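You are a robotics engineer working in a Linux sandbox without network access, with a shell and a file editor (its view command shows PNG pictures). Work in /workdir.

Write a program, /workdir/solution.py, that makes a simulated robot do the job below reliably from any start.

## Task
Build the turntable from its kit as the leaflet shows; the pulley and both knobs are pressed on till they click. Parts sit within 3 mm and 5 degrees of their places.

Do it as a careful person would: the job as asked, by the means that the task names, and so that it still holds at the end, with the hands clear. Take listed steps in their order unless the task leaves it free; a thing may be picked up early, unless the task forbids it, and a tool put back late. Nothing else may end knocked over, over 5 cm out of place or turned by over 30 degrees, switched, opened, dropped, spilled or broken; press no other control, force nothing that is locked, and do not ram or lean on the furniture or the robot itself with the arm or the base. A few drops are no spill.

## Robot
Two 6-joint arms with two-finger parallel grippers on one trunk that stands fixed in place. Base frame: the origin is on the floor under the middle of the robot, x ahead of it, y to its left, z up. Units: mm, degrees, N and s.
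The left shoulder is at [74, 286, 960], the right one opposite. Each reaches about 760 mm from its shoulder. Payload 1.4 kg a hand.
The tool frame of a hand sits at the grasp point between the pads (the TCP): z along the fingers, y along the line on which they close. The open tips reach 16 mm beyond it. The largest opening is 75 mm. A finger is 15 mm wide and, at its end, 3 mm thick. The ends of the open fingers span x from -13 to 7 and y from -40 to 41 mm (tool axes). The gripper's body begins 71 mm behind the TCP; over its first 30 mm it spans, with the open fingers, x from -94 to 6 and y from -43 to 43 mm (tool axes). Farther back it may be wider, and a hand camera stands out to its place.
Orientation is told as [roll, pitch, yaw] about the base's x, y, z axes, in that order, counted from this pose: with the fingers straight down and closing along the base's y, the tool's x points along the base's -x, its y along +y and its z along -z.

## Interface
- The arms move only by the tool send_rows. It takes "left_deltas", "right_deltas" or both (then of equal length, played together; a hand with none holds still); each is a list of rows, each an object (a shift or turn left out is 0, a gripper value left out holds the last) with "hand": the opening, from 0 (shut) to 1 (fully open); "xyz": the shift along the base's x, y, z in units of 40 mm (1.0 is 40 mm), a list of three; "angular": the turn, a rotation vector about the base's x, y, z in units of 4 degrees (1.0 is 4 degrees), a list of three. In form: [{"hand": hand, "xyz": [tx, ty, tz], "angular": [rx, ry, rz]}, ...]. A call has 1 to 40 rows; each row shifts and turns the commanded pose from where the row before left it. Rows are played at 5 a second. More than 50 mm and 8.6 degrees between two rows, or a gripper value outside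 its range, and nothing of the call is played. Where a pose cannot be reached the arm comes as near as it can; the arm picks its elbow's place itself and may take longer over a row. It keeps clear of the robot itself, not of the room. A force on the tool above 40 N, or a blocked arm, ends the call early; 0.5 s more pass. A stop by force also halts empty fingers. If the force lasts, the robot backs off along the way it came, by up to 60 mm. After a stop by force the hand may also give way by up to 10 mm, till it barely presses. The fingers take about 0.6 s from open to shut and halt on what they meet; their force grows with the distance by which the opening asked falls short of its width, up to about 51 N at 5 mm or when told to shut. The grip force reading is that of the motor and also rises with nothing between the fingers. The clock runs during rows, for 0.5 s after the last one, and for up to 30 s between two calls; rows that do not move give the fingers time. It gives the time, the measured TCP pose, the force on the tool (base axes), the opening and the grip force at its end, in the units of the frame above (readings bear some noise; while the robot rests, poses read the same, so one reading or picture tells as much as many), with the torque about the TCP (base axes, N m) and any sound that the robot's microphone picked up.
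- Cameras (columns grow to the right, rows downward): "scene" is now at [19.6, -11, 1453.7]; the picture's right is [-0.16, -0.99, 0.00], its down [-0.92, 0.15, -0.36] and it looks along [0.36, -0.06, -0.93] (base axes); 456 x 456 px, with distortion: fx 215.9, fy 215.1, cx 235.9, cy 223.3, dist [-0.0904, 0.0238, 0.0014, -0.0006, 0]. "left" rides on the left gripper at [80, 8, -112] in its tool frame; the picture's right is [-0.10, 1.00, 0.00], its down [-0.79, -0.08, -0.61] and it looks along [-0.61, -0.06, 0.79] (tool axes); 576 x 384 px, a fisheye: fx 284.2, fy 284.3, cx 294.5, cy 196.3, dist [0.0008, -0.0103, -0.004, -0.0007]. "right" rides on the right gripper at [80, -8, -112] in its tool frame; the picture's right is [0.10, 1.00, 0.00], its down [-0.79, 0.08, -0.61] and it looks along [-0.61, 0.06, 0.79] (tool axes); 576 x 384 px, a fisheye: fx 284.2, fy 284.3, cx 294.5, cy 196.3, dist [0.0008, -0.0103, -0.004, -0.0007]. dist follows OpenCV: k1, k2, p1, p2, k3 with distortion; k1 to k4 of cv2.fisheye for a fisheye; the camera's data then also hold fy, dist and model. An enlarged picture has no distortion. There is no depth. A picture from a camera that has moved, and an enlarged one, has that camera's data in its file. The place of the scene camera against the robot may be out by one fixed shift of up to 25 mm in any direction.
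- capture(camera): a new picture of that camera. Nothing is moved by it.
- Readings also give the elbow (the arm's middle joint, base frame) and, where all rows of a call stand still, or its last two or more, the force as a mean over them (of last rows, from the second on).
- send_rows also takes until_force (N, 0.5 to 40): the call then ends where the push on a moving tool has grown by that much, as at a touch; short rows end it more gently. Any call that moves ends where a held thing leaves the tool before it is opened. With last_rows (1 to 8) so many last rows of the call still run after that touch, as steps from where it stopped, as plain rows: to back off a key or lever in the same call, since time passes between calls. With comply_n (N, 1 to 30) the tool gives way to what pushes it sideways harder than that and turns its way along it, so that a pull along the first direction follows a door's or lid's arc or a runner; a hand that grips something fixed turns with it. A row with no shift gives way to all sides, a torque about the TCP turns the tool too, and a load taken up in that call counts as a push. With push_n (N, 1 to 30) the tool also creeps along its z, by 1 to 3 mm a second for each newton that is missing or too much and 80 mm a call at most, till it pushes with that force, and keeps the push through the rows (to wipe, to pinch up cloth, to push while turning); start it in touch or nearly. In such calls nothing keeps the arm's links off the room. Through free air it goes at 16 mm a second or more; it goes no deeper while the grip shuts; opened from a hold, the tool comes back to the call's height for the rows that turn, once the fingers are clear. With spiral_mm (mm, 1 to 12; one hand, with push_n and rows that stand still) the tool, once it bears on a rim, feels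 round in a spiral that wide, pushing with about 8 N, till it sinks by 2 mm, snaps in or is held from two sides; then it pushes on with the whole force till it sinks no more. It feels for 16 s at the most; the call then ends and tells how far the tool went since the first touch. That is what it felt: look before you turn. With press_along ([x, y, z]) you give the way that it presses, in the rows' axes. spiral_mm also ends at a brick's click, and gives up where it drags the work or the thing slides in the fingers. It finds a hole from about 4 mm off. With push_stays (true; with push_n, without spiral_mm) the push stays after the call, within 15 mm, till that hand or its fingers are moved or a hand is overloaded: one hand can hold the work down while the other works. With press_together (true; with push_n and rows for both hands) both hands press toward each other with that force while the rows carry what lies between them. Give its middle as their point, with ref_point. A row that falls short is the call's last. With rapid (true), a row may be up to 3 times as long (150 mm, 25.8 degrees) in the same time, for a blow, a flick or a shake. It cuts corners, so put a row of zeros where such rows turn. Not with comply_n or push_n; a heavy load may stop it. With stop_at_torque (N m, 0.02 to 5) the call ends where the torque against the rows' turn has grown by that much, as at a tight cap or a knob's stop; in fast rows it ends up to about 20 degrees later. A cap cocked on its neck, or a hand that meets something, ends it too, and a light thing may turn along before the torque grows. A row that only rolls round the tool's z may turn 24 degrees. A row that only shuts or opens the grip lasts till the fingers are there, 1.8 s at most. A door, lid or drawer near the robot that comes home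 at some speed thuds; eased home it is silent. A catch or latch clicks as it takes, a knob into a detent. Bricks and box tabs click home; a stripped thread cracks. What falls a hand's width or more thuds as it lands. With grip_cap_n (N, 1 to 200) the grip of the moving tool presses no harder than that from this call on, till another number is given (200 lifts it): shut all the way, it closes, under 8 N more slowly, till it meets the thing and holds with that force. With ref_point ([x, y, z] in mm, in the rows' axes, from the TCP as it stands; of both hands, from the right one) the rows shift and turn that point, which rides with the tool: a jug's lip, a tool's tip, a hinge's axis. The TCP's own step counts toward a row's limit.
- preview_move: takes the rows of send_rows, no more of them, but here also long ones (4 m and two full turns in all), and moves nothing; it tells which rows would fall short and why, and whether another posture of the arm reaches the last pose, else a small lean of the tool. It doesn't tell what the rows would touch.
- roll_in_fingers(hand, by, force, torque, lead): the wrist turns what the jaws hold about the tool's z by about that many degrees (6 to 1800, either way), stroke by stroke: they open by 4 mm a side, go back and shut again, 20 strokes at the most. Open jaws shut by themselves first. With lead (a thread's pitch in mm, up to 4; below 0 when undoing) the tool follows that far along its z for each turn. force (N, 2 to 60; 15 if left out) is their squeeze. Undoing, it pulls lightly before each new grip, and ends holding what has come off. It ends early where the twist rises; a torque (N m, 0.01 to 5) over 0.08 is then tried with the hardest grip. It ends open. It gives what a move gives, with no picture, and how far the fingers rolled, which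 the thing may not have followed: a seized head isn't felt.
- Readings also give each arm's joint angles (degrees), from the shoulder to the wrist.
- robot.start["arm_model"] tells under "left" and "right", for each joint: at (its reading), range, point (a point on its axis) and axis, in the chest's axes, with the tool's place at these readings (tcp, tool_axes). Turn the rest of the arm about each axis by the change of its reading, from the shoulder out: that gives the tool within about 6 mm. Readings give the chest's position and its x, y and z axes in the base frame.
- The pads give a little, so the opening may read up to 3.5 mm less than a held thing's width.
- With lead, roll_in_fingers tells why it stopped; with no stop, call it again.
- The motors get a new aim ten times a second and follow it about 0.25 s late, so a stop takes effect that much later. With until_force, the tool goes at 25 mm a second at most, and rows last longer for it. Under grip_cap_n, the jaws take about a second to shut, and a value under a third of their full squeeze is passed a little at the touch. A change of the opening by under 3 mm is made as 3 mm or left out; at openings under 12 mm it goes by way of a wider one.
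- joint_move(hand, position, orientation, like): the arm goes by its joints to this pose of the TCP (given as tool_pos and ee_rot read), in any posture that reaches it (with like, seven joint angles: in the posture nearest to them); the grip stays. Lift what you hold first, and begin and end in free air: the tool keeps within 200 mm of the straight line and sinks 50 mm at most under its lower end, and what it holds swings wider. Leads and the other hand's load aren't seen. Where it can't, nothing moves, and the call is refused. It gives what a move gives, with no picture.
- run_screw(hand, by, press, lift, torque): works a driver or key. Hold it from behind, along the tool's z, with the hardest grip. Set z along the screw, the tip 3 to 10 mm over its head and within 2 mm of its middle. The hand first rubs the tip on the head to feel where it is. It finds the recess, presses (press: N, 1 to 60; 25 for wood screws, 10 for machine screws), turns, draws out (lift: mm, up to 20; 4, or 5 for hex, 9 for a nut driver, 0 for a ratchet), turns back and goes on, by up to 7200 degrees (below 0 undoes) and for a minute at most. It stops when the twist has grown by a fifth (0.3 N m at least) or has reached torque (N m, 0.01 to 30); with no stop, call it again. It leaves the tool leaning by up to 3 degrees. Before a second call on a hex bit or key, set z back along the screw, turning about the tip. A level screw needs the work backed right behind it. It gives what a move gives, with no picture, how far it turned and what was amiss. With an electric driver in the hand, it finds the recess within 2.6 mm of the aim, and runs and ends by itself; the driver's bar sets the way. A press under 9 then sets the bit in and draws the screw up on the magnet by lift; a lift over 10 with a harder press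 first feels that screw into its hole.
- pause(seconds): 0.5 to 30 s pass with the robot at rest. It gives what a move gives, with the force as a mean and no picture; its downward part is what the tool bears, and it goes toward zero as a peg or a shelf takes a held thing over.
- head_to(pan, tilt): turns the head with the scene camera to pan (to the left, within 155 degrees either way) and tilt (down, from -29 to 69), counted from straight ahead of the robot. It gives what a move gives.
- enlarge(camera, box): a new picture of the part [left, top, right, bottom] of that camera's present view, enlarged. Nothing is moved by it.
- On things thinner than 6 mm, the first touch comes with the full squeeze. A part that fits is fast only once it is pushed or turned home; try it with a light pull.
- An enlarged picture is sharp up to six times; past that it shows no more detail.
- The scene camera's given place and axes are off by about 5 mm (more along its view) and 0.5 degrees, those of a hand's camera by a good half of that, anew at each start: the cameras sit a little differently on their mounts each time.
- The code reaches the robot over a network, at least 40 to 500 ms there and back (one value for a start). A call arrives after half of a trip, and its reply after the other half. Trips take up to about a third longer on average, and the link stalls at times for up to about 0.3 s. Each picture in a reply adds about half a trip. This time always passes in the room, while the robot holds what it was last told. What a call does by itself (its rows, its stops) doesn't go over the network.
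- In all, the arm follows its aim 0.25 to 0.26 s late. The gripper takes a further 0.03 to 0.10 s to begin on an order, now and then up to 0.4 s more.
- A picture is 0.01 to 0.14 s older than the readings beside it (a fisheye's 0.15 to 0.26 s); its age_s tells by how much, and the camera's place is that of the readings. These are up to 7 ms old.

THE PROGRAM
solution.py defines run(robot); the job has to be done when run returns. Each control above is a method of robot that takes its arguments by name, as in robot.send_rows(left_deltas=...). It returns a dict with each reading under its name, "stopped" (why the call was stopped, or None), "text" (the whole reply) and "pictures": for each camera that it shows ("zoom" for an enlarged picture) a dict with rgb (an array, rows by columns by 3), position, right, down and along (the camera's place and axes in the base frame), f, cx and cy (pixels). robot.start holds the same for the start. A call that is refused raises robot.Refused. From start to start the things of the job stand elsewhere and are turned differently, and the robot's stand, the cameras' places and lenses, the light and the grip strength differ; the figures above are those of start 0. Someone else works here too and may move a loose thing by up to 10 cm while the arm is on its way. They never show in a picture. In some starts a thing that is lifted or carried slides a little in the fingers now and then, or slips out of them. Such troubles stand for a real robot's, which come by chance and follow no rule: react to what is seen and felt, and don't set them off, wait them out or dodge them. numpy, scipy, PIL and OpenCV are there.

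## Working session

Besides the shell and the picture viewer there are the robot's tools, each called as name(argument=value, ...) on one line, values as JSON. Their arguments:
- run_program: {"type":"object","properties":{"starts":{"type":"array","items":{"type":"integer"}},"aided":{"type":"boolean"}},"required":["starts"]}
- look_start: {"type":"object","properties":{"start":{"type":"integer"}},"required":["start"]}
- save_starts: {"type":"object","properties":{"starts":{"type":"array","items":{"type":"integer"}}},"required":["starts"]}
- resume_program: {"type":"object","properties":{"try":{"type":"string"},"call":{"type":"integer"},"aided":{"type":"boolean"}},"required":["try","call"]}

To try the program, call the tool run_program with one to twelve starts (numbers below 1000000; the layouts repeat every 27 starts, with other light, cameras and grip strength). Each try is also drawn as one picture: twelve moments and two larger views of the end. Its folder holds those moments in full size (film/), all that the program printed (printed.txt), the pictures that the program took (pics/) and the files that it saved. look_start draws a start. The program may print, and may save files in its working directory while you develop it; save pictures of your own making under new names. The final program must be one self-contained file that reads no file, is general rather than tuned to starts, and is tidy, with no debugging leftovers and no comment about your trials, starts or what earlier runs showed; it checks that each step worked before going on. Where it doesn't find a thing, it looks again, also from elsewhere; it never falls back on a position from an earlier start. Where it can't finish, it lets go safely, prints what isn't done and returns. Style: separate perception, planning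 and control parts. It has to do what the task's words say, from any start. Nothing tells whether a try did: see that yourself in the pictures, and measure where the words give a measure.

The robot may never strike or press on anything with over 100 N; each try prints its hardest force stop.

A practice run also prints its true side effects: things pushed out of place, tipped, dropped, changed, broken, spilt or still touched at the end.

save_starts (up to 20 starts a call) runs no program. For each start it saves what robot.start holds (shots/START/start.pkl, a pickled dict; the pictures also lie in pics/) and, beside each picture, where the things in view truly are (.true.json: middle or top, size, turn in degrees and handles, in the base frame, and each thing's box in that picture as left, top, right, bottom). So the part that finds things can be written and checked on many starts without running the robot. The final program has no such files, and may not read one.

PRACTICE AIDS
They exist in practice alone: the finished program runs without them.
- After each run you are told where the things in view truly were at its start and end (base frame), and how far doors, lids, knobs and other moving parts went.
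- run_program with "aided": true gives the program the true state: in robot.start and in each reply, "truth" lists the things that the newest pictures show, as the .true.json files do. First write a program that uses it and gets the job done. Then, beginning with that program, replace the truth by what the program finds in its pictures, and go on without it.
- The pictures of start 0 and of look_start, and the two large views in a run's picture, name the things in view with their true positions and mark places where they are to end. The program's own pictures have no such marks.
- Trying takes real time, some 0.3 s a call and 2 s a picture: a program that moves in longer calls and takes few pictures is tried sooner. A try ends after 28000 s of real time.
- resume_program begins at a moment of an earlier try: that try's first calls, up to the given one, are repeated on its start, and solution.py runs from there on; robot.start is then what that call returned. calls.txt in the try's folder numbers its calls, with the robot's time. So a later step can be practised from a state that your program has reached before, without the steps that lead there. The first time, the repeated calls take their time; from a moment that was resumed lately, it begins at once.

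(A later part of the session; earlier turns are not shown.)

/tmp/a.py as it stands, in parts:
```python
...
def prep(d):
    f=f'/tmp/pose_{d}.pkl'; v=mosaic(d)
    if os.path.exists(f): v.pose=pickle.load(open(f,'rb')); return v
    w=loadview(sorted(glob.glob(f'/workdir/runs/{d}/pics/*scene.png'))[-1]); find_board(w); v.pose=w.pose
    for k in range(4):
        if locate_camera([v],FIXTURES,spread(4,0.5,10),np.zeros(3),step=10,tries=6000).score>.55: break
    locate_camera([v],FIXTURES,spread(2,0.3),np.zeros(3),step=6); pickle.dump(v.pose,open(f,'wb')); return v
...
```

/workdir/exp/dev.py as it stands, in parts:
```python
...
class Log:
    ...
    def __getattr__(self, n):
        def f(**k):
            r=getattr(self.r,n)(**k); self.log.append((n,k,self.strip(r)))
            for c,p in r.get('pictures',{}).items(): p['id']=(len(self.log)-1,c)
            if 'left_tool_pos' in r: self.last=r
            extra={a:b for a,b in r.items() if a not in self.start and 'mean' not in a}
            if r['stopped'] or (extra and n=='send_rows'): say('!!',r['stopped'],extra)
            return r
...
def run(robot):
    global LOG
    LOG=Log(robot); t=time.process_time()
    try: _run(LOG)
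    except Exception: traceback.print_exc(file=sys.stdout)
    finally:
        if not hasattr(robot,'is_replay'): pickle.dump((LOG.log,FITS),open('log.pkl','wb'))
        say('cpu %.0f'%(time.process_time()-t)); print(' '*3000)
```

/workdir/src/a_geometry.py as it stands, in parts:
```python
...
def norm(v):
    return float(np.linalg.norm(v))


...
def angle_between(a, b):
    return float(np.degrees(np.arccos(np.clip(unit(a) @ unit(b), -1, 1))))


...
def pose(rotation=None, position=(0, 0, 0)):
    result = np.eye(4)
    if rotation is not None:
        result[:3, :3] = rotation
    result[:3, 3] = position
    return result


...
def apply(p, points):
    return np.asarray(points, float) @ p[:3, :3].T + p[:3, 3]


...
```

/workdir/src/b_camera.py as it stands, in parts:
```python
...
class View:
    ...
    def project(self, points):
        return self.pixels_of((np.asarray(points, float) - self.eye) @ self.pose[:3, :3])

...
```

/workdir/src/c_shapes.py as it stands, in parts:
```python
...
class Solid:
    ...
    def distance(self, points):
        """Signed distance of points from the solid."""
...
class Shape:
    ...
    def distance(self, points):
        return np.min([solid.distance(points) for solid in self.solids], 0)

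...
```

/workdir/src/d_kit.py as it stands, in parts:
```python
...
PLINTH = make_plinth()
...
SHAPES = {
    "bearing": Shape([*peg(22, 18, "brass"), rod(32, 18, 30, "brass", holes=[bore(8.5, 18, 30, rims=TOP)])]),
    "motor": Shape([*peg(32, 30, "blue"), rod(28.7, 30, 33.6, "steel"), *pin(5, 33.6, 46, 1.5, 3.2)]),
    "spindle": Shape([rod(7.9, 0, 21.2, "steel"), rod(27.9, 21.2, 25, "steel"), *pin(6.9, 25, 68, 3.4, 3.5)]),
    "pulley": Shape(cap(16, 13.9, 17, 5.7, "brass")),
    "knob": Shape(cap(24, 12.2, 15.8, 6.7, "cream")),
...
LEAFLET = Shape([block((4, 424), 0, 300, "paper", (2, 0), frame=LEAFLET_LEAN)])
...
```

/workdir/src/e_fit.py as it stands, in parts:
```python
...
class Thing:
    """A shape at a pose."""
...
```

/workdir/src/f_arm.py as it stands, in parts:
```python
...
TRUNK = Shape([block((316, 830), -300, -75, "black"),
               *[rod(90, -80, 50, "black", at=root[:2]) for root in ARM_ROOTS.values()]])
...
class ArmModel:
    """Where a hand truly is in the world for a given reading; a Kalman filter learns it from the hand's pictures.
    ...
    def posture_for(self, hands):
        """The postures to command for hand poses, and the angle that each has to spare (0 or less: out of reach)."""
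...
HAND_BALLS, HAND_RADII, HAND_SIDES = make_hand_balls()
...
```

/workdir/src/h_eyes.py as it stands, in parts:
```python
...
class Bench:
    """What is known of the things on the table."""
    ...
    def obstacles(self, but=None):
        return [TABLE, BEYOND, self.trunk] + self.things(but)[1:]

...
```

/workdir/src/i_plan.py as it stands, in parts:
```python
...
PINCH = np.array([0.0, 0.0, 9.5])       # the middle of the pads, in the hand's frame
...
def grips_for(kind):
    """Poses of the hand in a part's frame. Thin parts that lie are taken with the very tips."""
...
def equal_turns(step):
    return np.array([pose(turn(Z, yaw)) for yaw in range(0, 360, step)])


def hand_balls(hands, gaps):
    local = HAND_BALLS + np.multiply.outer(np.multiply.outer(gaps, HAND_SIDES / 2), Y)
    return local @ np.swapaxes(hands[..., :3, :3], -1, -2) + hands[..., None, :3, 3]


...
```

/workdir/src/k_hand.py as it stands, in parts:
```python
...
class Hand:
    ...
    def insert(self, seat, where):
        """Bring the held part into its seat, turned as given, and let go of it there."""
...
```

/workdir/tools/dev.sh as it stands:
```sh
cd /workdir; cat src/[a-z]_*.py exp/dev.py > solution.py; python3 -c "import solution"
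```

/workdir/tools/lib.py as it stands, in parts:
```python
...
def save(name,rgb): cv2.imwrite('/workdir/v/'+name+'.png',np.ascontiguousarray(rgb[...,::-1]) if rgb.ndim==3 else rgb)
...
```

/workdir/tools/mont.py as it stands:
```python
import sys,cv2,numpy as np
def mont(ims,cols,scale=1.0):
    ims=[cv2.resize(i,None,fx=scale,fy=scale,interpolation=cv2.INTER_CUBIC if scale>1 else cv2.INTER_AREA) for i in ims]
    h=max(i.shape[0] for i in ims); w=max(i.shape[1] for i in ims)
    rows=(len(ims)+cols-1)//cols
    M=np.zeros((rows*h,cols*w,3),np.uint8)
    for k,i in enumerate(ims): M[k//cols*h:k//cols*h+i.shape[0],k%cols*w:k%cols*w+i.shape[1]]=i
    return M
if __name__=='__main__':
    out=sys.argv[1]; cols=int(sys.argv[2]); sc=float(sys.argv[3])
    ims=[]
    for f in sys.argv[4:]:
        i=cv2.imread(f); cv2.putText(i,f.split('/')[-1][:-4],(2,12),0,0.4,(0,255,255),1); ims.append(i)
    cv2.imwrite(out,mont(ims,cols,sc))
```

run_program(starts=[5,23])

```text
start 5: the program ran to its end; ended at 69 s after 27 calls; force stops 0; side effects: none; picture: runs/011_start5/film.png
truly, at the start (base frame, mm): turntable plinth middle [415.0, 0.0, 797.0], turned -90.0 degrees; brass bearing middle [374.0, -193.0, 774.0], turned -41.0 degrees; steel spindle middle [328.0, -435.0, 793.0], turned 148.0 degrees; spoked platter middle [341.0, 358.0, 766.0], turned 3.0 degrees; cork mat middle [533.0, 371.0, 766.0], turned -176.0 degrees; record weight middle [308.0, -316.0, 772.0], turned 82.0 degrees; blue motor middle [591.0, -158.0, 782.0], turned 111.0 degrees; idler wheel middle [408.0, -381.0, 764.0], turned 32.0 degrees; arm pillar middle [253.0, 21.0, 796.0], turned 46.0 degrees; arm rest middle [450.0, -270.0, 793.0], turned -90.0 degrees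; tone arm middle [536.0, -303.0, 771.0], turned 0.0 degrees; counterweight ring middle [589.0, -301.0, 766.0], turned -175.0 degrees; brass pulley middle [446.0, -449.0, 758.0], turned 120.0 degrees; cream knob middle [340.0, -248.0, 767.0], turned 166.0 degrees; cream knob middle [489.0, -369.0, 767.0], turned -38.0 degrees; turntable kit board middle [435.0, 0.0, 766.0], turned -90.0 degrees
truly, at the end (base frame, mm): turntable plinth middle [415.0, 0.0, 797.0], turned -90.0 degrees; brass bearing middle [374.0, -193.0, 774.0], turned -41.0 degrees; steel spindle middle [328.0, -435.0, 793.0], turned 148.0 degrees; spoked platter middle [341.0, 358.0, 766.0], turned 3.0 degrees; cork mat middle [533.0, 371.0, 766.0], turned -176.0 degrees; record weight middle [308.0, -316.0, 772.0], turned 82.0 degrees; blue motor middle [591.0, -158.0, 782.0], turned 111.0 degrees; idler wheel middle [408.0, -381.0, 764.0], turned 32.0 degrees; arm pillar middle [253.0, 21.0, 796.0], turned 46.0 degrees; arm rest middle [450.0, -270.0, 793.0], turned -90.0 degrees; tone arm middle [536.0, -303.0, 771.0], turned 0.0 degrees; counterweight ring middle [589.0, -301.0, 766.0], turned -175.0 degrees; brass pulley middle [446.0, -449.0, 758.0], turned 120.0 degrees; cream knob middle [340.0, -248.0, 767.0], turned 166.0 degrees; cream knob middle [489.0, -369.0, 767.0], turned -38.0 degrees

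start 23: the program ran to its end; ended at 1110 s after 810 calls; force stops 0; side effects: none; picture: runs/011_start23/film.png
truly, at the start (base frame, mm): turntable plinth middle [455.0, 52.0, 797.0], turned -10.0 degrees; brass bearing middle [323.0, -423.0, 774.0], turned -130.0 degrees; steel spindle middle [456.0, -216.0, 793.0], turned 12.0 degrees; spoked platter middle [395.0, 300.0, 766.0], turned -90.0 degrees; cork mat middle [634.0, 329.0, 766.0], turned -14.0 degrees; record weight middle [447.0, -347.0, 772.0], turned -156.0 degrees; blue motor middle [313.0, -219.0, 782.0], turned -178.0 degrees; idler wheel middle [483.0, -153.0, 764.0], turned -30.0 degrees; arm pillar middle [439.0, -417.0, 796.0], turned 176.0 degrees; arm rest middle [500.0, -270.0, 793.0], turned -90.0 degrees; tone arm middle [586.0, -303.0, 771.0], turned 0.0 degrees; counterweight ring middle [335.0, -150.0, 766.0], turned -136.0 degrees; brass pulley middle [379.0, -434.0, 767.0], turned 130.0 degrees; cream knob middle [463.0, -285.0, 767.0], turned -98.0 degrees; cream knob middle [407.0, -159.0, 767.0], turned 118.0 degrees; turntable kit board middle [485.0, 0.0, 766.0], turned -90.0 degrees
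truly, at the end (base frame, mm): turntable plinth middle [455.0, 52.0, 797.0], turned -10.0 degrees; spoked platter middle [419.0, 48.0, 822.0], turned 170.0 degrees; cork mat middle [419.0, 47.0, 836.0], turned -54.0 degrees; record weight middle [420.0, 47.0, 857.0], turned -107.0 degrees; blue motor middle [363.0, 155.0, 804.0], turned -151.0 degrees; idler wheel middle [361.0, 130.0, 822.0], turned -40.0 degrees; arm pillar middle [573.0, 94.0, 818.0], turned -123.0 degrees; arm rest middle [558.0, 14.0, 815.0], turned -10.0 degrees; tone arm middle [568.0, 31.0, 845.0], turned -10.0 degrees; counterweight ring middle [579.0, 124.0, 846.0], turned 122.0 degrees; brass pulley middle [363.0, 155.0, 823.0], turned -121.0 degrees; cream knob middle [313.0, -15.0, 809.0], turned -78.0 degrees; cream knob middle [510.0, -51.0, 809.0], turned -4.0 degrees
```

```bash
cd /workdir
mkdir -p bak; cp -r src bak/src_011; cut -c1-260 runs/011_start5/printed.txt | head -20; head -62 runs/011_start23/printed.txt | cut -c1-150
```

```text
   1    6 !! None {"left joints allow a turn about the tool's z of": [60.0, -180.0]}
   2    9 !! None {"right joints allow a turn about the tool's z of": [180.0, -60.0]}
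   plinth 0.82
  14   11 survey True 17s [-20.   0.   0.] t0.0 -90.0 platter [-94 358   7] t0 0.86; mat [ 98 371   8] t0 0.85; idler [ -27 -381    6] t1 0.89; bearing [ -61 -193   15] t1 0.87; knob [  54 -369    8] t0 0.77; pillar [-182   21   37] t0 0.75; knob [ -95 -248   
  15   37 !! None {"left joints allow a turn about the tool's z of": [120.0, -120.0]}
  17   37   mount #0 0.80/919 [  80.2    6.2 -113.4]
  18   37     loc #1 0.44/1064 [ 37.4 149.1 168.8] d [18.4 -1.8  1.5] 2.0 F [-1.3  0.3 -0.1] gap 75.1
  19   42 !! None {"left joints allow a turn about the tool's z of": [70.0, -170.0]}
  21   42   mount #2 0.82/912 [  79.7    6.4 -113.7]
  22   42     loc #3 0.52/1013 [ 45.4 241.5 169.8] d [-0.4 -1.8 -0.9] 0.6 F [ 0.3 -1.1 -0.3] gap 75.1
  23   48 !! None {"left joints allow a turn about the tool's z of": [170.0, -70.0]}
  24   48     loc #4 0.42/1242 [-39.9  85.4 169. ] d [ 0.8  0.2 -1.1] 1.0 F [ 1.5 -1.5  1.1] gap 75.1
  25   56 !! None {"left joints allow a turn about the tool's z of": [60.0, -180.0]}
  26   62 !! None {"right joints allow a turn about the tool's z of": [0.0, 0.0]}
the right hand didn't get there
  27   69 !! None {"right joints allow a turn about the tool's z of": [190.0, -60.0]}
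Traceback (most recent call last):
  File "solution.py", line 2078, in run
    try: _run(LOG)
         ~~~~^^^^^
```

View /workdir/runs/011_start23/film.png

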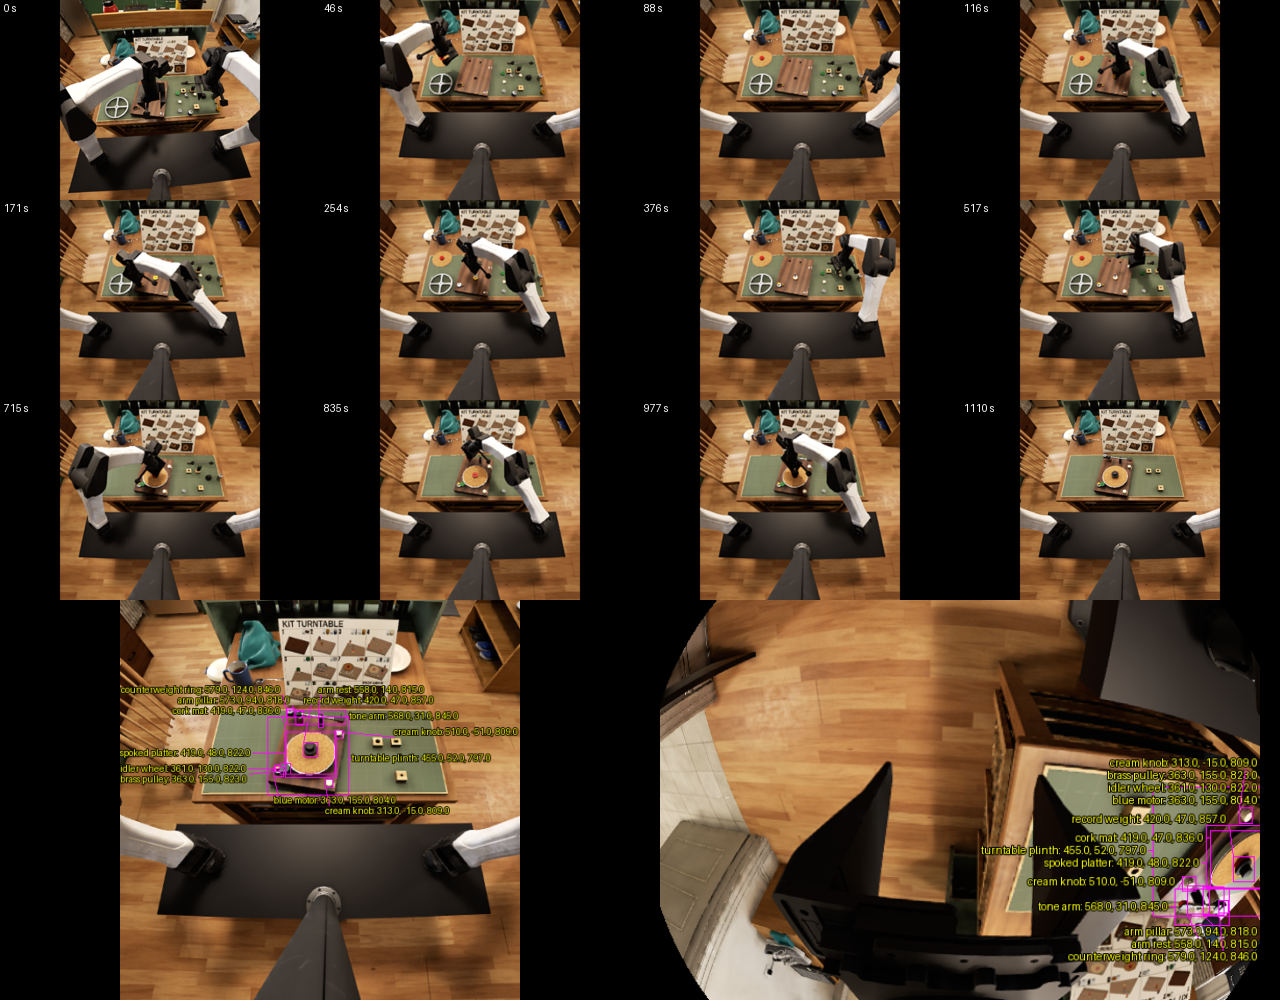

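```bash
cd /workdir && sed -i "s/and 'mean' not in a}/and 'mean' not in a and 'allow a turn' not in a}/" exp/dev.py; grep -v -E 'allow a turn.*\]\}$|   loc|   held|   track|mount|  leg|  next|survey' runs/011_start23/printed.txt | cut -c1-135 | sed -E 's/ +/ /g' | grep -v -E 'inspect|grip|seat #|fitted$' | head -120; tail -12 runs/011_start5/printed.txt | cut -c1-200; python3 - <<'E'
import pickle
L,F=pickle.load(open('runs/011_start5/log.pkl','rb')); print(L[26][2]['text'][:1100])
E
```

```text
 plinth 0.77
 72 126 lined [0.1 0.5 0.7] 6
 75 130 lower to 34.0 short -0.1 F [ 0.1 -0.1 -0.9] 
 78 134 lower to 19.5 short 2.6 F [2.4 0.9 4. ] 
 84 142 result #55 0.89/394 bearing [-34.5 -12.8 22.1] t0.5 yaw -20.3
 112 180 lined [-0.2 0.4 -0.7] 3
 115 184 lower to 34.0 short 2.7 F [1.1 1.7 0.3] 
 116 205 SPIRAL clock: 205.0 | left_tool_pos: [184.2, 540.7, 995.2] | left_ee_rot: [0.0, 0.0, 0.7] | left_wrist_force: [1.0, 0.7, 0.
 121 208 lower to 19.5 short 2.3 F [-0.3 1.5 11.1] 
 127 215 result #95 0.74/343 motor [-109.6 84.6 22. ] t0.7 yaw 40.3
 158 253 lined [ 0.4 -0.2 -0.5] 4
 161 256 lower to 46.0 short 2.9 F [-0.9 -0.6 -0.2] 
 162 276 SPIRAL clock: 276.4 | left_tool_pos: [184.2, 540.6, 995.2] | left_ee_rot: [-0.1, 0.0, 0.7] | left_wrist_force: [0.7, 0.2, 0
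 167 279 lower to 28.3 short 1.7 F [ 0.9 2.1 11.8] 
 173 287 result #138 0.83/274 spindle [-34.2 -11.6 30.2] t0.6 yaw -10.3
 213 338 lined [-0.3 -0.5 -0.6] 7
 216 342 lower to 62.0 short 1.2 F [ 0.5 -0.2 0. ] 
 219 345 lower to 53.3 short 4.1 F [-1.3 -1.8 1.8] 
 222 348 lower to 49.8 short 7.5 F [-1.9 -2.5 6.8] 
 225 351 lower to 46.8 short 10.4 F [-3.2 -3.9 9.9] 
 226 353 !! None {"right joints allow a turn about the tool's z of": [140.0, -100.0], 'heard': 'snap'}
 228 353 lower to 43.8 short 12.4 F [-1.2 -1.7 16. ] 
 231 356 lower to 40.8 short 15.3 F [-2.3 -3.3 19.2] 
 234 359 lower to 37.8 short 18.3 F [-3.4 -6.6 20.8] 
 240 368 result #202 0.79/258 pulley [-109.3 85.4 55.5] t0.2 yaw 120.1
 280 415 lined [-0.2 -0.1 -0.4] 5
 283 419 lower to 46.0 short 2.1 F [-0.6 -1.3 0.7] 
 286 422 lower to 39.2 short 3.1 F [-0.6 0. 4.3] 
 289 425 lower to 35.7 short 6.3 F [ 0. 0.1 10.7] 
 290 428 !! None {"right joints allow a turn about the tool's z of": [110.0, -120.0], 'heard': 'snap'}
 292 428 lower to 32.7 short 8.3 F [-0.9 -1.5 16.3] 
 295 431 lower to 29.7 short 11.3 F [ 0.1 -0.7 22.3] 
 298 433 lower to 26.7 short 14.4 F [-0.6 -0.1 25.4] 
 301 436 lower to 23.7 short 17.1 F [ 1. 0.8 28. ] 
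 307 445 result #266 0.32/358 knob [-127.4 -90. 43.4] t1.9 yaw 29.8
 347 492 lined [ 0.1 -0.4 -0.7] 5
 350 496 lower to 46.0 short 1.0 F [-0.9 -0.4 -0.2] 
 353 499 lower to 39.2 short 3.9 F [ 1.4 -0.2 5.1] 
 356 502 lower to 35.7 short 7.2 F [ 0.6 -1.4 10.4] 
 357 504 !! None {"right joints allow a turn about the tool's z of": [10.0, -20.0], 'heard': 'snap'}
 359 504 lower to 32.7 short 9.2 F [ 2.3 -1.6 13.8] 
 362 507 lower to 29.7 short 12.2 F [ 1.2 -4. 16.4] 
 365 510 lower to 26.7 short 15.2 F [ 1.8 -4.4 20.3] 
 368 513 lower to 23.7 short 18.1 F [-0.1 -5.4 22.9] 
 374 522 result #330 0.82/354 knob [ 72. -92. 42.3] t0.4 yaw -111.0
 417 576 lined [-0.2 0.7 1.9] 7
 420 580 lower to 70.0 short 0.9 F [-0.7 -0.2 0.5] 
 423 583 lower to 55.5 short 2.8 F [1.1 1.1 6.8] 
 429 591 result #383 0.89/371 idler [-106.9 59.3 58.4] t0.3 yaw 0.1
 462 645 lined [ 0. -0.2 -0.1] 4
 465 649 lower to 93.0 short -0.3 F [ 0.6 -1.7 -2.6] 
 468 655 lower to 53.5 short 2.8 F [ 0.2 -1.8 4. ] 
 474 663 result #423 0.80/1134 platter [-34.6 -10.8 56.5] t0.1 yaw -89.9
 508 706 lined [-0.4 -0. -0.3] 2
 511 710 lower to 93.0 short 0.5 F [-0.8 -0.2 -0.2] 
 514 715 lower to 67.5 short 2.6 F [-0.3 1.2 6.4] 
 520 723 result #466 0.87/549 mat [-34.1 -12.4 69.7] t0.4 yaw -30.2
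 561 781 lined [-0.3 0.1 -0.5] 6
 564 784 lower to 34.0 short 0.8 F [-1.3 -0.7 0.3] 
 567 788 lower to 19.5 short 2.9 F [ 0.4 -0.3 0.3] 
 573 796 result #515 0.80/280 rest [107.8 -19.7 22. ] t1.1 yaw -179.8
 619 849 lined [ 0.8 -0.1 1.7] 8
 622 853 lower to 34.0 short 0.8 F [-1.7 -1.4 -0.1] 
 625 857 lower to 19.5 short 2.3 F [ 0.9 -1.2 3.2] 
 631 866 result #570 0.81/261 pillar [106.8 62.1 23. ] t0.9 yaw 70.9
 674 917 lined [-2. -0.9 -2.6] 8
 677 921 lower to 90.0 short 0.8 F [ 0.3 -0.6 -0.3] 
 680 925 lower to 71.5 short 7.2 F [-0.8 -0.7 3.2] 
 683 928 lower to 69.0 short 6.5 F [-1.7 -1.8 2.4] 
 686 931 lower to 66.0 short 9.0 F [-3.3 -3.4 7.1] 
 692 939 result #628 0.61/726 tone arm [108.9 61.5 75.9] t1.9 yaw -1.3
 741 996 lined [ 0.2 -0.5 -0.2] 8
 744 1000 lower to 93.0 short -0.9 F [ 1.2 0.9 -1.5] 
 747 1004 lower to 82.5 short 1.8 F [1.8 2.4 3.5] 
 753 1011 result #686 0.65/524 weight [-33.9 -11.6 84.3] t0.9 yaw 60.2
 797 1087 lined [ 0.1 0.1 -0.6] 7
 800 1090 lower to 92.3 short 0.2 F [ 0.3 0.7 -0.3] 
 803 1094 lower to 78.0 short 2.0 F [-0.1 0.3 2.3] 
 809 1102 result #735 0.91/266 ring [108.6 92.2 81. ] t1.7 yaw -80.0
 810 1110 cpu 88
 
    ~~~~~~~~~^^
  File "solution.py", line 1802, in park
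    self.travel(goal)
    ~~~~~~~~~~~^^^^^^
  File "solution.py", line 2038, in f
    try: r=inner(self,*a,**k)
           ~~~~~^^^^^^^^^^^^^
  File "solution.py", line 1794, in travel
    raise Setback(f"the {arm.side} hand didn't get there")
<run_path>.Setback: the right hand didn't get there
  27   69 cpu 18
                                                                                                                                                                                                        Traceback (most recent call last):
  File "<stdin>", line 2, in <module>
FileNotFoundError: [Errno 2] No such file or directory: 'runs/011_start5/log.pkl'
```

```bash
cd /workdir && ls -la runs/011_start5 runs/011_start23 | head -30; ls runs/011_start23/pics | wc -l; ls runs/011_start23/pics | sed -n '1,8p;$p'; du -sh runs/011_start23; df -h /workdir | tail -1; tail -3 runs/011_start5/calls.txt | cut -c1-400; wc -l solution.py; sed -n '/leg tone arm/,/tone arm: fitted/p' runs/011_start23/printed.txt | grep -v 'allow a turn' | sed -E 's/ +/ /g' | cut -c1-130
```

```text
runs/011_start23:
total 1560
drwxr-xr-x  4 agent agent    4096 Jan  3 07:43 .
drwxr-xr-x 38 agent agent    4096 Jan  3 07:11 ..
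-rw-r--r--  1 agent agent   16705 Jan  1  1970 calls.txt
drwxr-xr-x  2 agent agent    4096 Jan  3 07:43 film
-rw-r--r--  1 agent agent 1322472 Jan  1  1970 film.png
drwxr-xr-x  2 agent agent   36864 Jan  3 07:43 pics
-rw-r--r--  1 agent agent   88158 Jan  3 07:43 printed.txt
-rw-r--r--  1 agent agent  104030 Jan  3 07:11 solution.py

runs/011_start5:
total 1428
drwxr-xr-x  4 agent agent    4096 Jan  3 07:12 .
drwxr-xr-x 38 agent agent    4096 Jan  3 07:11 ..
-rw-r--r--  1 agent agent     491 Jan  1  1970 calls.txt
drwxr-xr-x  2 agent agent    4096 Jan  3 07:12 film
-rw-r--r--  1 agent agent 1325728 Jan  1  1970 film.png
drwxr-xr-x  2 agent agent    4096 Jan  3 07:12 pics
-rw-r--r--  1 agent agent    5192 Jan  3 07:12 printed.txt
-rw-r--r--  1 agent agent  104030 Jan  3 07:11 solution.py
1032
000_left.json
000_left.png
000_right.json
000_right.png
000_scene.json
000_scene.png
006_scene.json
006_scene.png
862_zoom.png
178M	runs/011_start23
/dev/vda        252G  2.4G   79G   3% /
25 55.5 s send_rows
26 62.0 s send_rows
27 68.7 s send_rows
2082 solution.py
 631 866 leg tone arm ('right', '[ 8.8 -0. 18.3] ax[-45. -0.]', 'lean 45') cost 4.7 b 0 0.0s
 633 873 loc #571 0.59/848 [ 90. -244.1 58.9] d [-0.4 1.3 0.3] 0.2 F [-0.4 -0.5 0.2] gap 74.9
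 634 873 track True #573 0.78,0.78/648 [ 94.9 -240.4 0. ] t0.0 free [ 95.2 -239.8 -0.3] t0.1
 634 873 inspect True #572 0.78,0.78,0.78/648 tone arm [ 94.9 -240.4 0. ] t0.0
 634 873 leg tone arm ('right', '[ 8.8 0. 18.3] ax[-45. -0.]', 'lean 45') cost 4.8 b 0 0.0s
 636 876 loc #575 0.56/841 [ 91.2 -245.4 31. ] d [ 0.2 1.5 -0.4] 0.3 F [ 0.4 0.8 -0.3] gap 49.8
 637 876 track True #576 0.77,0.74/807 [ 94.6 -241.4 0. ] t0.0 free [ 94.9 -240.3 -0.3] t0.3
 639 880 loc #578 0.54/863 [ 91.7 -246.8 18.8] d [-0.2 0.4 -0.1] 0.1 F [-0.2 0.1 0.6] gap 49.8
 640 880 track True #579 0.69,0.68/810 [ 94.7 -240.8 0. ] t0.0 free [ 95.1 -240. -0.2] t0.2
 641 883 grip 21.4 56.9 [ 8.8 0.2 17.8] ax[-45.2 -0. ]
 642 883 loc #581 0.56/864 [ 91.7 -246.6 18.8] d [ 0. -0.1 0. ] 0.1 F [-0.1 0. 1.6] gap 21.4
 643 883 held #582 0.42,0.69/533 [ 7.8 0.1 19.1] ax[-45. -0.3] at [ 95.6 -239.6 -0.2] t0.4
 645 886 loc #584 0.61/759 [ 90.3 -247.3 40. ] d [-0.3 -0.1 -0.3] 0.2 F [ 0.9 0.3 -0.6] gap 21.4
 646 886 held #585 0.77,0.77/531 [ 7.6 0.1 19.3] ax[-44.8 -0.3] at [ 94.3 -240. 21. ] t0.4
 646 886 next [86.2 93.8 74. ] t0.0 True 0.0s
 648 893 loc #587 0.54/842 [ 88. 85.3 129.3] d [ 4.4 -2. -1.2] 1.2 F [-1. -1.5 -0.3] gap 21.4
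 649 893 held #588 0.80,0.80/529 [ 7.9 -0.1 18.9] ax[-44.8 -0.1] at [ 92.6 91. 110.2] t1.2
 650 893 seat #590 0.68/369 [85.8 94. 74. ] [-0.4 0.1]
 652 898 loc #591 0.51/816 [ 75.2 86.2 115.7] d [-4.2 0.8 0.6] 0.3 F [ 2. 0.8 -1.1] gap 21.4
 653 898 held #592 0.82,0.82/527 [ 7.8 -0.1 19. ] ax[-44.8 -0. ] at [79.8 92.5 96.7] t0.1
 655 900 loc #594 0.53/820 [ 79.6 89. 119.1] d [-0.9 -0.1 0. ] 0.2 F [-1.9 -1.3 -0.2] gap 21.4
 656 900 held #595 0.84,0.84/528 [ 7.9 -0.1 18.9] ax[-44.8 -0. ] at [ 84.4 95.2 100.2] t0.4
 658 903 loc #597 0.53/820 [ 83.6 88.5 117.4] d [ 0.7 -0.2 -1. ] 0.3 F [-2.9 -2. 0.3] gap 21.4
 659 903 held #598 0.84,0.84/528 [ 7.9 -0.1 19. ] ax[-44.8 0. ] at [88.2 94.8 98.4] t0.1
 661 906 loc #600 0.55/806 [ 80.9 86.9 115.4] d [-0.6 -0.4 0. ] 0.1 F [1. 0.4 0.1] gap 21.4
 662 906 held #601 0.82,0.82/528 [ 7.8 -0.1 19. ] ax[-44.8 -0. ] at [85.5 93.2 96.4] t0.2
 664 909 loc #603 0.54/812 [ 80.5 86.5 117.2] d [ 0.5 -0.5 0.4] 0.2 F [-2.6 -1.2 0. ] gap 21.4
 665 909 held #604 0.82,0.82/527 [ 7.8 -0.1 19. ] ax[-44.7 -0. ] at [85.1 92.7 98.1] t0.2
 667 912 loc #606 0.54/815 [ 80.6 87. 114.5] d [ 0.7 -1. -0.5] 0.1 F [ 0.1 0. -1. ] gap 21.4
 668 912 held #607 0.83,0.83/527 [ 7.8 -0.1 19.1] ax[-44.7 -0.1] at [85.3 93.3 95.5] t0.2
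 670 914 loc #609 0.53/818 [ 82.6 87.8 119.5] d [ 0.5 -0.3 0.1] 0.2 F [-1.6 -0.3 0.1] gap 21.4
 671 914 held #610 0.83,0.83/529 [ 7.9 -0. 18.9] ax[-44.8 -0. ] at [ 87.2 94. 100.5] t0.2
 673 917 loc #612 0.54/812 [ 79.2 86.7 114.5] d [-1.3 -0. -0.5] 0.1 F [4.5 3.2 0.6] gap 21.4
 674 917 held #613 0.82,0.82/524 [ 7.8 -0.1 19. ] ax[-44.7 -0.1] at [83.8 93. 95.4] t0.1
 674 917 lined [-2. -0.9 -2.6] 8
 676 921 loc #615 0.54/747 [ 78.9 87.1 109.8] d [-0.2 0.6 1. ] 0.2 F [ 0.3 -0.6 -0.3] gap 21.4
 677 921 held #616 0.82,0.82/526 [ 7.7 -0.1 19.1] ax[-44.6 -0.1] at [83.6 93.6 90.8] t0.2
 677 921 lower to 90.0 short 0.8 F [ 0.3 -0.6 -0.3] 
 679 925 loc #618 0.58/682 [82.5 89. 97.2] d [-0.2 0.6 1.4] 0.2 F [-0.8 -0.7 3.2] gap 21.4
 680 925 held #619 0.37,0.75/543 [ 8.7 -0.3 17.6] ax[-49.6 0.5] at [86.8 94.1 78.7] t3.8
 680 925 lower to 71.5 short 7.2 F [-0.8 -0.7 3.2] 
 682 928 loc #621 0.58/658 [85.2 91.2 93.9] d [-0.1 0.5 0.1] 0.1 F [-1.7 -1.8 2.4] gap 21.4
 683 928 held #622 0.69,0.69/528 [ 8.9 -0.2 17.2] ax[-51.4 0.4] at [89.3 96.2 75.5] t4.9
 683 928 lower to 69.0 short 6.5 F [-1.7 -1.8 2.4] 
 685 931 loc #624 0.61/632 [85.6 92.2 93.3] d [0.1 0.1 0.8] 0.1 F [-3.3 -3.4 7.1] gap 21.4
 686 931 held #625 0.70,0.70/500 [ 8.7 -0.1 17.5] ax[-51.4 0.4] at [89.8 97.7 75. ] t4.5
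 686 931 lower to 66.0 short 9.0 F [-3.3 -3.4 7.1] 
 691 939 loc #627 0.51/666 [ 89.1 92.1 127. ] d [ 1.5 -2.5 -1. ] 0.8 F [-0.7 -0.3 0.5] gap 74.9
 692 939 result #628 0.61/726 tone arm [108.9 61.5 75.9] t1.9 yaw -1.3
tone arm: fitted
```

```bash
cd /workdir && sed -i "s/if not hasattr(robot,'is_replay'): //" exp/dev.py && cat > /tmp/b.py <<'E'
import sys; sys.path.insert(0,'/workdir/tools')
from lib import *
ims=[]
for s,kind in ((10,'pillar'),(18,'pillar'),(21,'spindle')):
    L,B=pickle.load(open(f'/workdir/layouts/{s}.pkl','rb')); b=Bench()
    b.plinth=Thing(PLINTH,L[0][1],'plinth'); b.leaflet=Thing(LEAFLET,L[-1][1],'leaflet'); b.trunk=Thing(TRUNK,pose(None,(0,0,960)-B),'trunk')
    b.loose=[Thing(SHAPES[n],p,n) for n,p in L[1:-1] if kind=='spindle' or n in('pillar','tone arm','weight','ring')]
    p=[p for p in b.loose if p.name==kind][0]; print(s,p.pose[:3,3],p.pose[:3,2],'leaflet',b.leaflet.pose[:3,3])
    m=ArmModel((60,-300,960)); m.base=pose(None,-B); G=grips_for(kind)
    H=(p.pose@equal_turns(10)[None]@G.poses[:,None]); gi=np.indices(H.shape[:2])[0].ravel(); H=H.reshape(-1,4,4)
    sp=m.posture_for(H)[1]; k=np.flatnonzero((sp>1)&(H[:,2,2]<-.2)); H=H[k]; sp=sp[k]; gi=gi[k]
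    margins = 1.4 + 0.04 * np.linalg.norm(HAND_BALLS - (0, 0, 15), axis=1); best=np.full(len(H),9.); who=['']*len(H)
    C=hand_balls(H,G.widths[gi]+10)
    for t in b.obstacles(p):
        d=((t.distance(C.reshape(-1,3)).reshape(C.shape[:2])-HAND_RADII)/margins)
        for i in np.flatnonzero(d.min(1)<best): best[i]=d[i].min(); who[i]=(t.name,HAND_BALLS[d[i].argmin()])
    for i in np.argsort(-best)[:4]: print('  ',round(best[i],2),who[i],'spare %.1f'%sp[i],'lean %.0f'%angle_between(H[i,:3,2],-Z),'yz %.2f'%H[i,2,1],apply(G.poses[gi[i]],PINCH))
    from prep import prep
    v=prep('006_start%d'%s); c=v.project(p.middle).astype(int); ims.append(cv2.getRectSubPix(v.rgb,(500,400),(float(c[0]),float(c[1]+60))))
save('m',mont(ims,3))
E
python3 /tmp/b.py
```

```text
10 [ 237.28 -293.03    4.9 ] [ 1.   -0.02  0.01] leaflet [199. -49.  -7.]
18 [ 197.05 -323.13    4.82] [ 1.   -0.07  0.01] leaflet [205. -49.  -7.]
21 [-185.68 -245.28   18.36] [ 0.97  0.17 -0.19] leaflet [ 220. -103.   -7.]
   0.89 ('holders', array([ 5.5 , -1.78, 14.9 ])) spare 12.7 lean 32 yz -0.16 [-3.  0. 44.]
   0.85 ('holders', array([ 5.5 , -1.78, 14.9 ])) spare 19.2 lean 28 yz -0.16 [-3.  0. 44.]
   0.8 ('holders', array([-5.76, -1.78, 14.9 ])) spare 20.5 lean 28 yz -0.16 [-3.  0. 36.]
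   0.76 ('holders', array([ 4.98, -3.95, -4.  ])) spare 5.2 lean 36 yz 0.01 [-3.  0. 52.]
```

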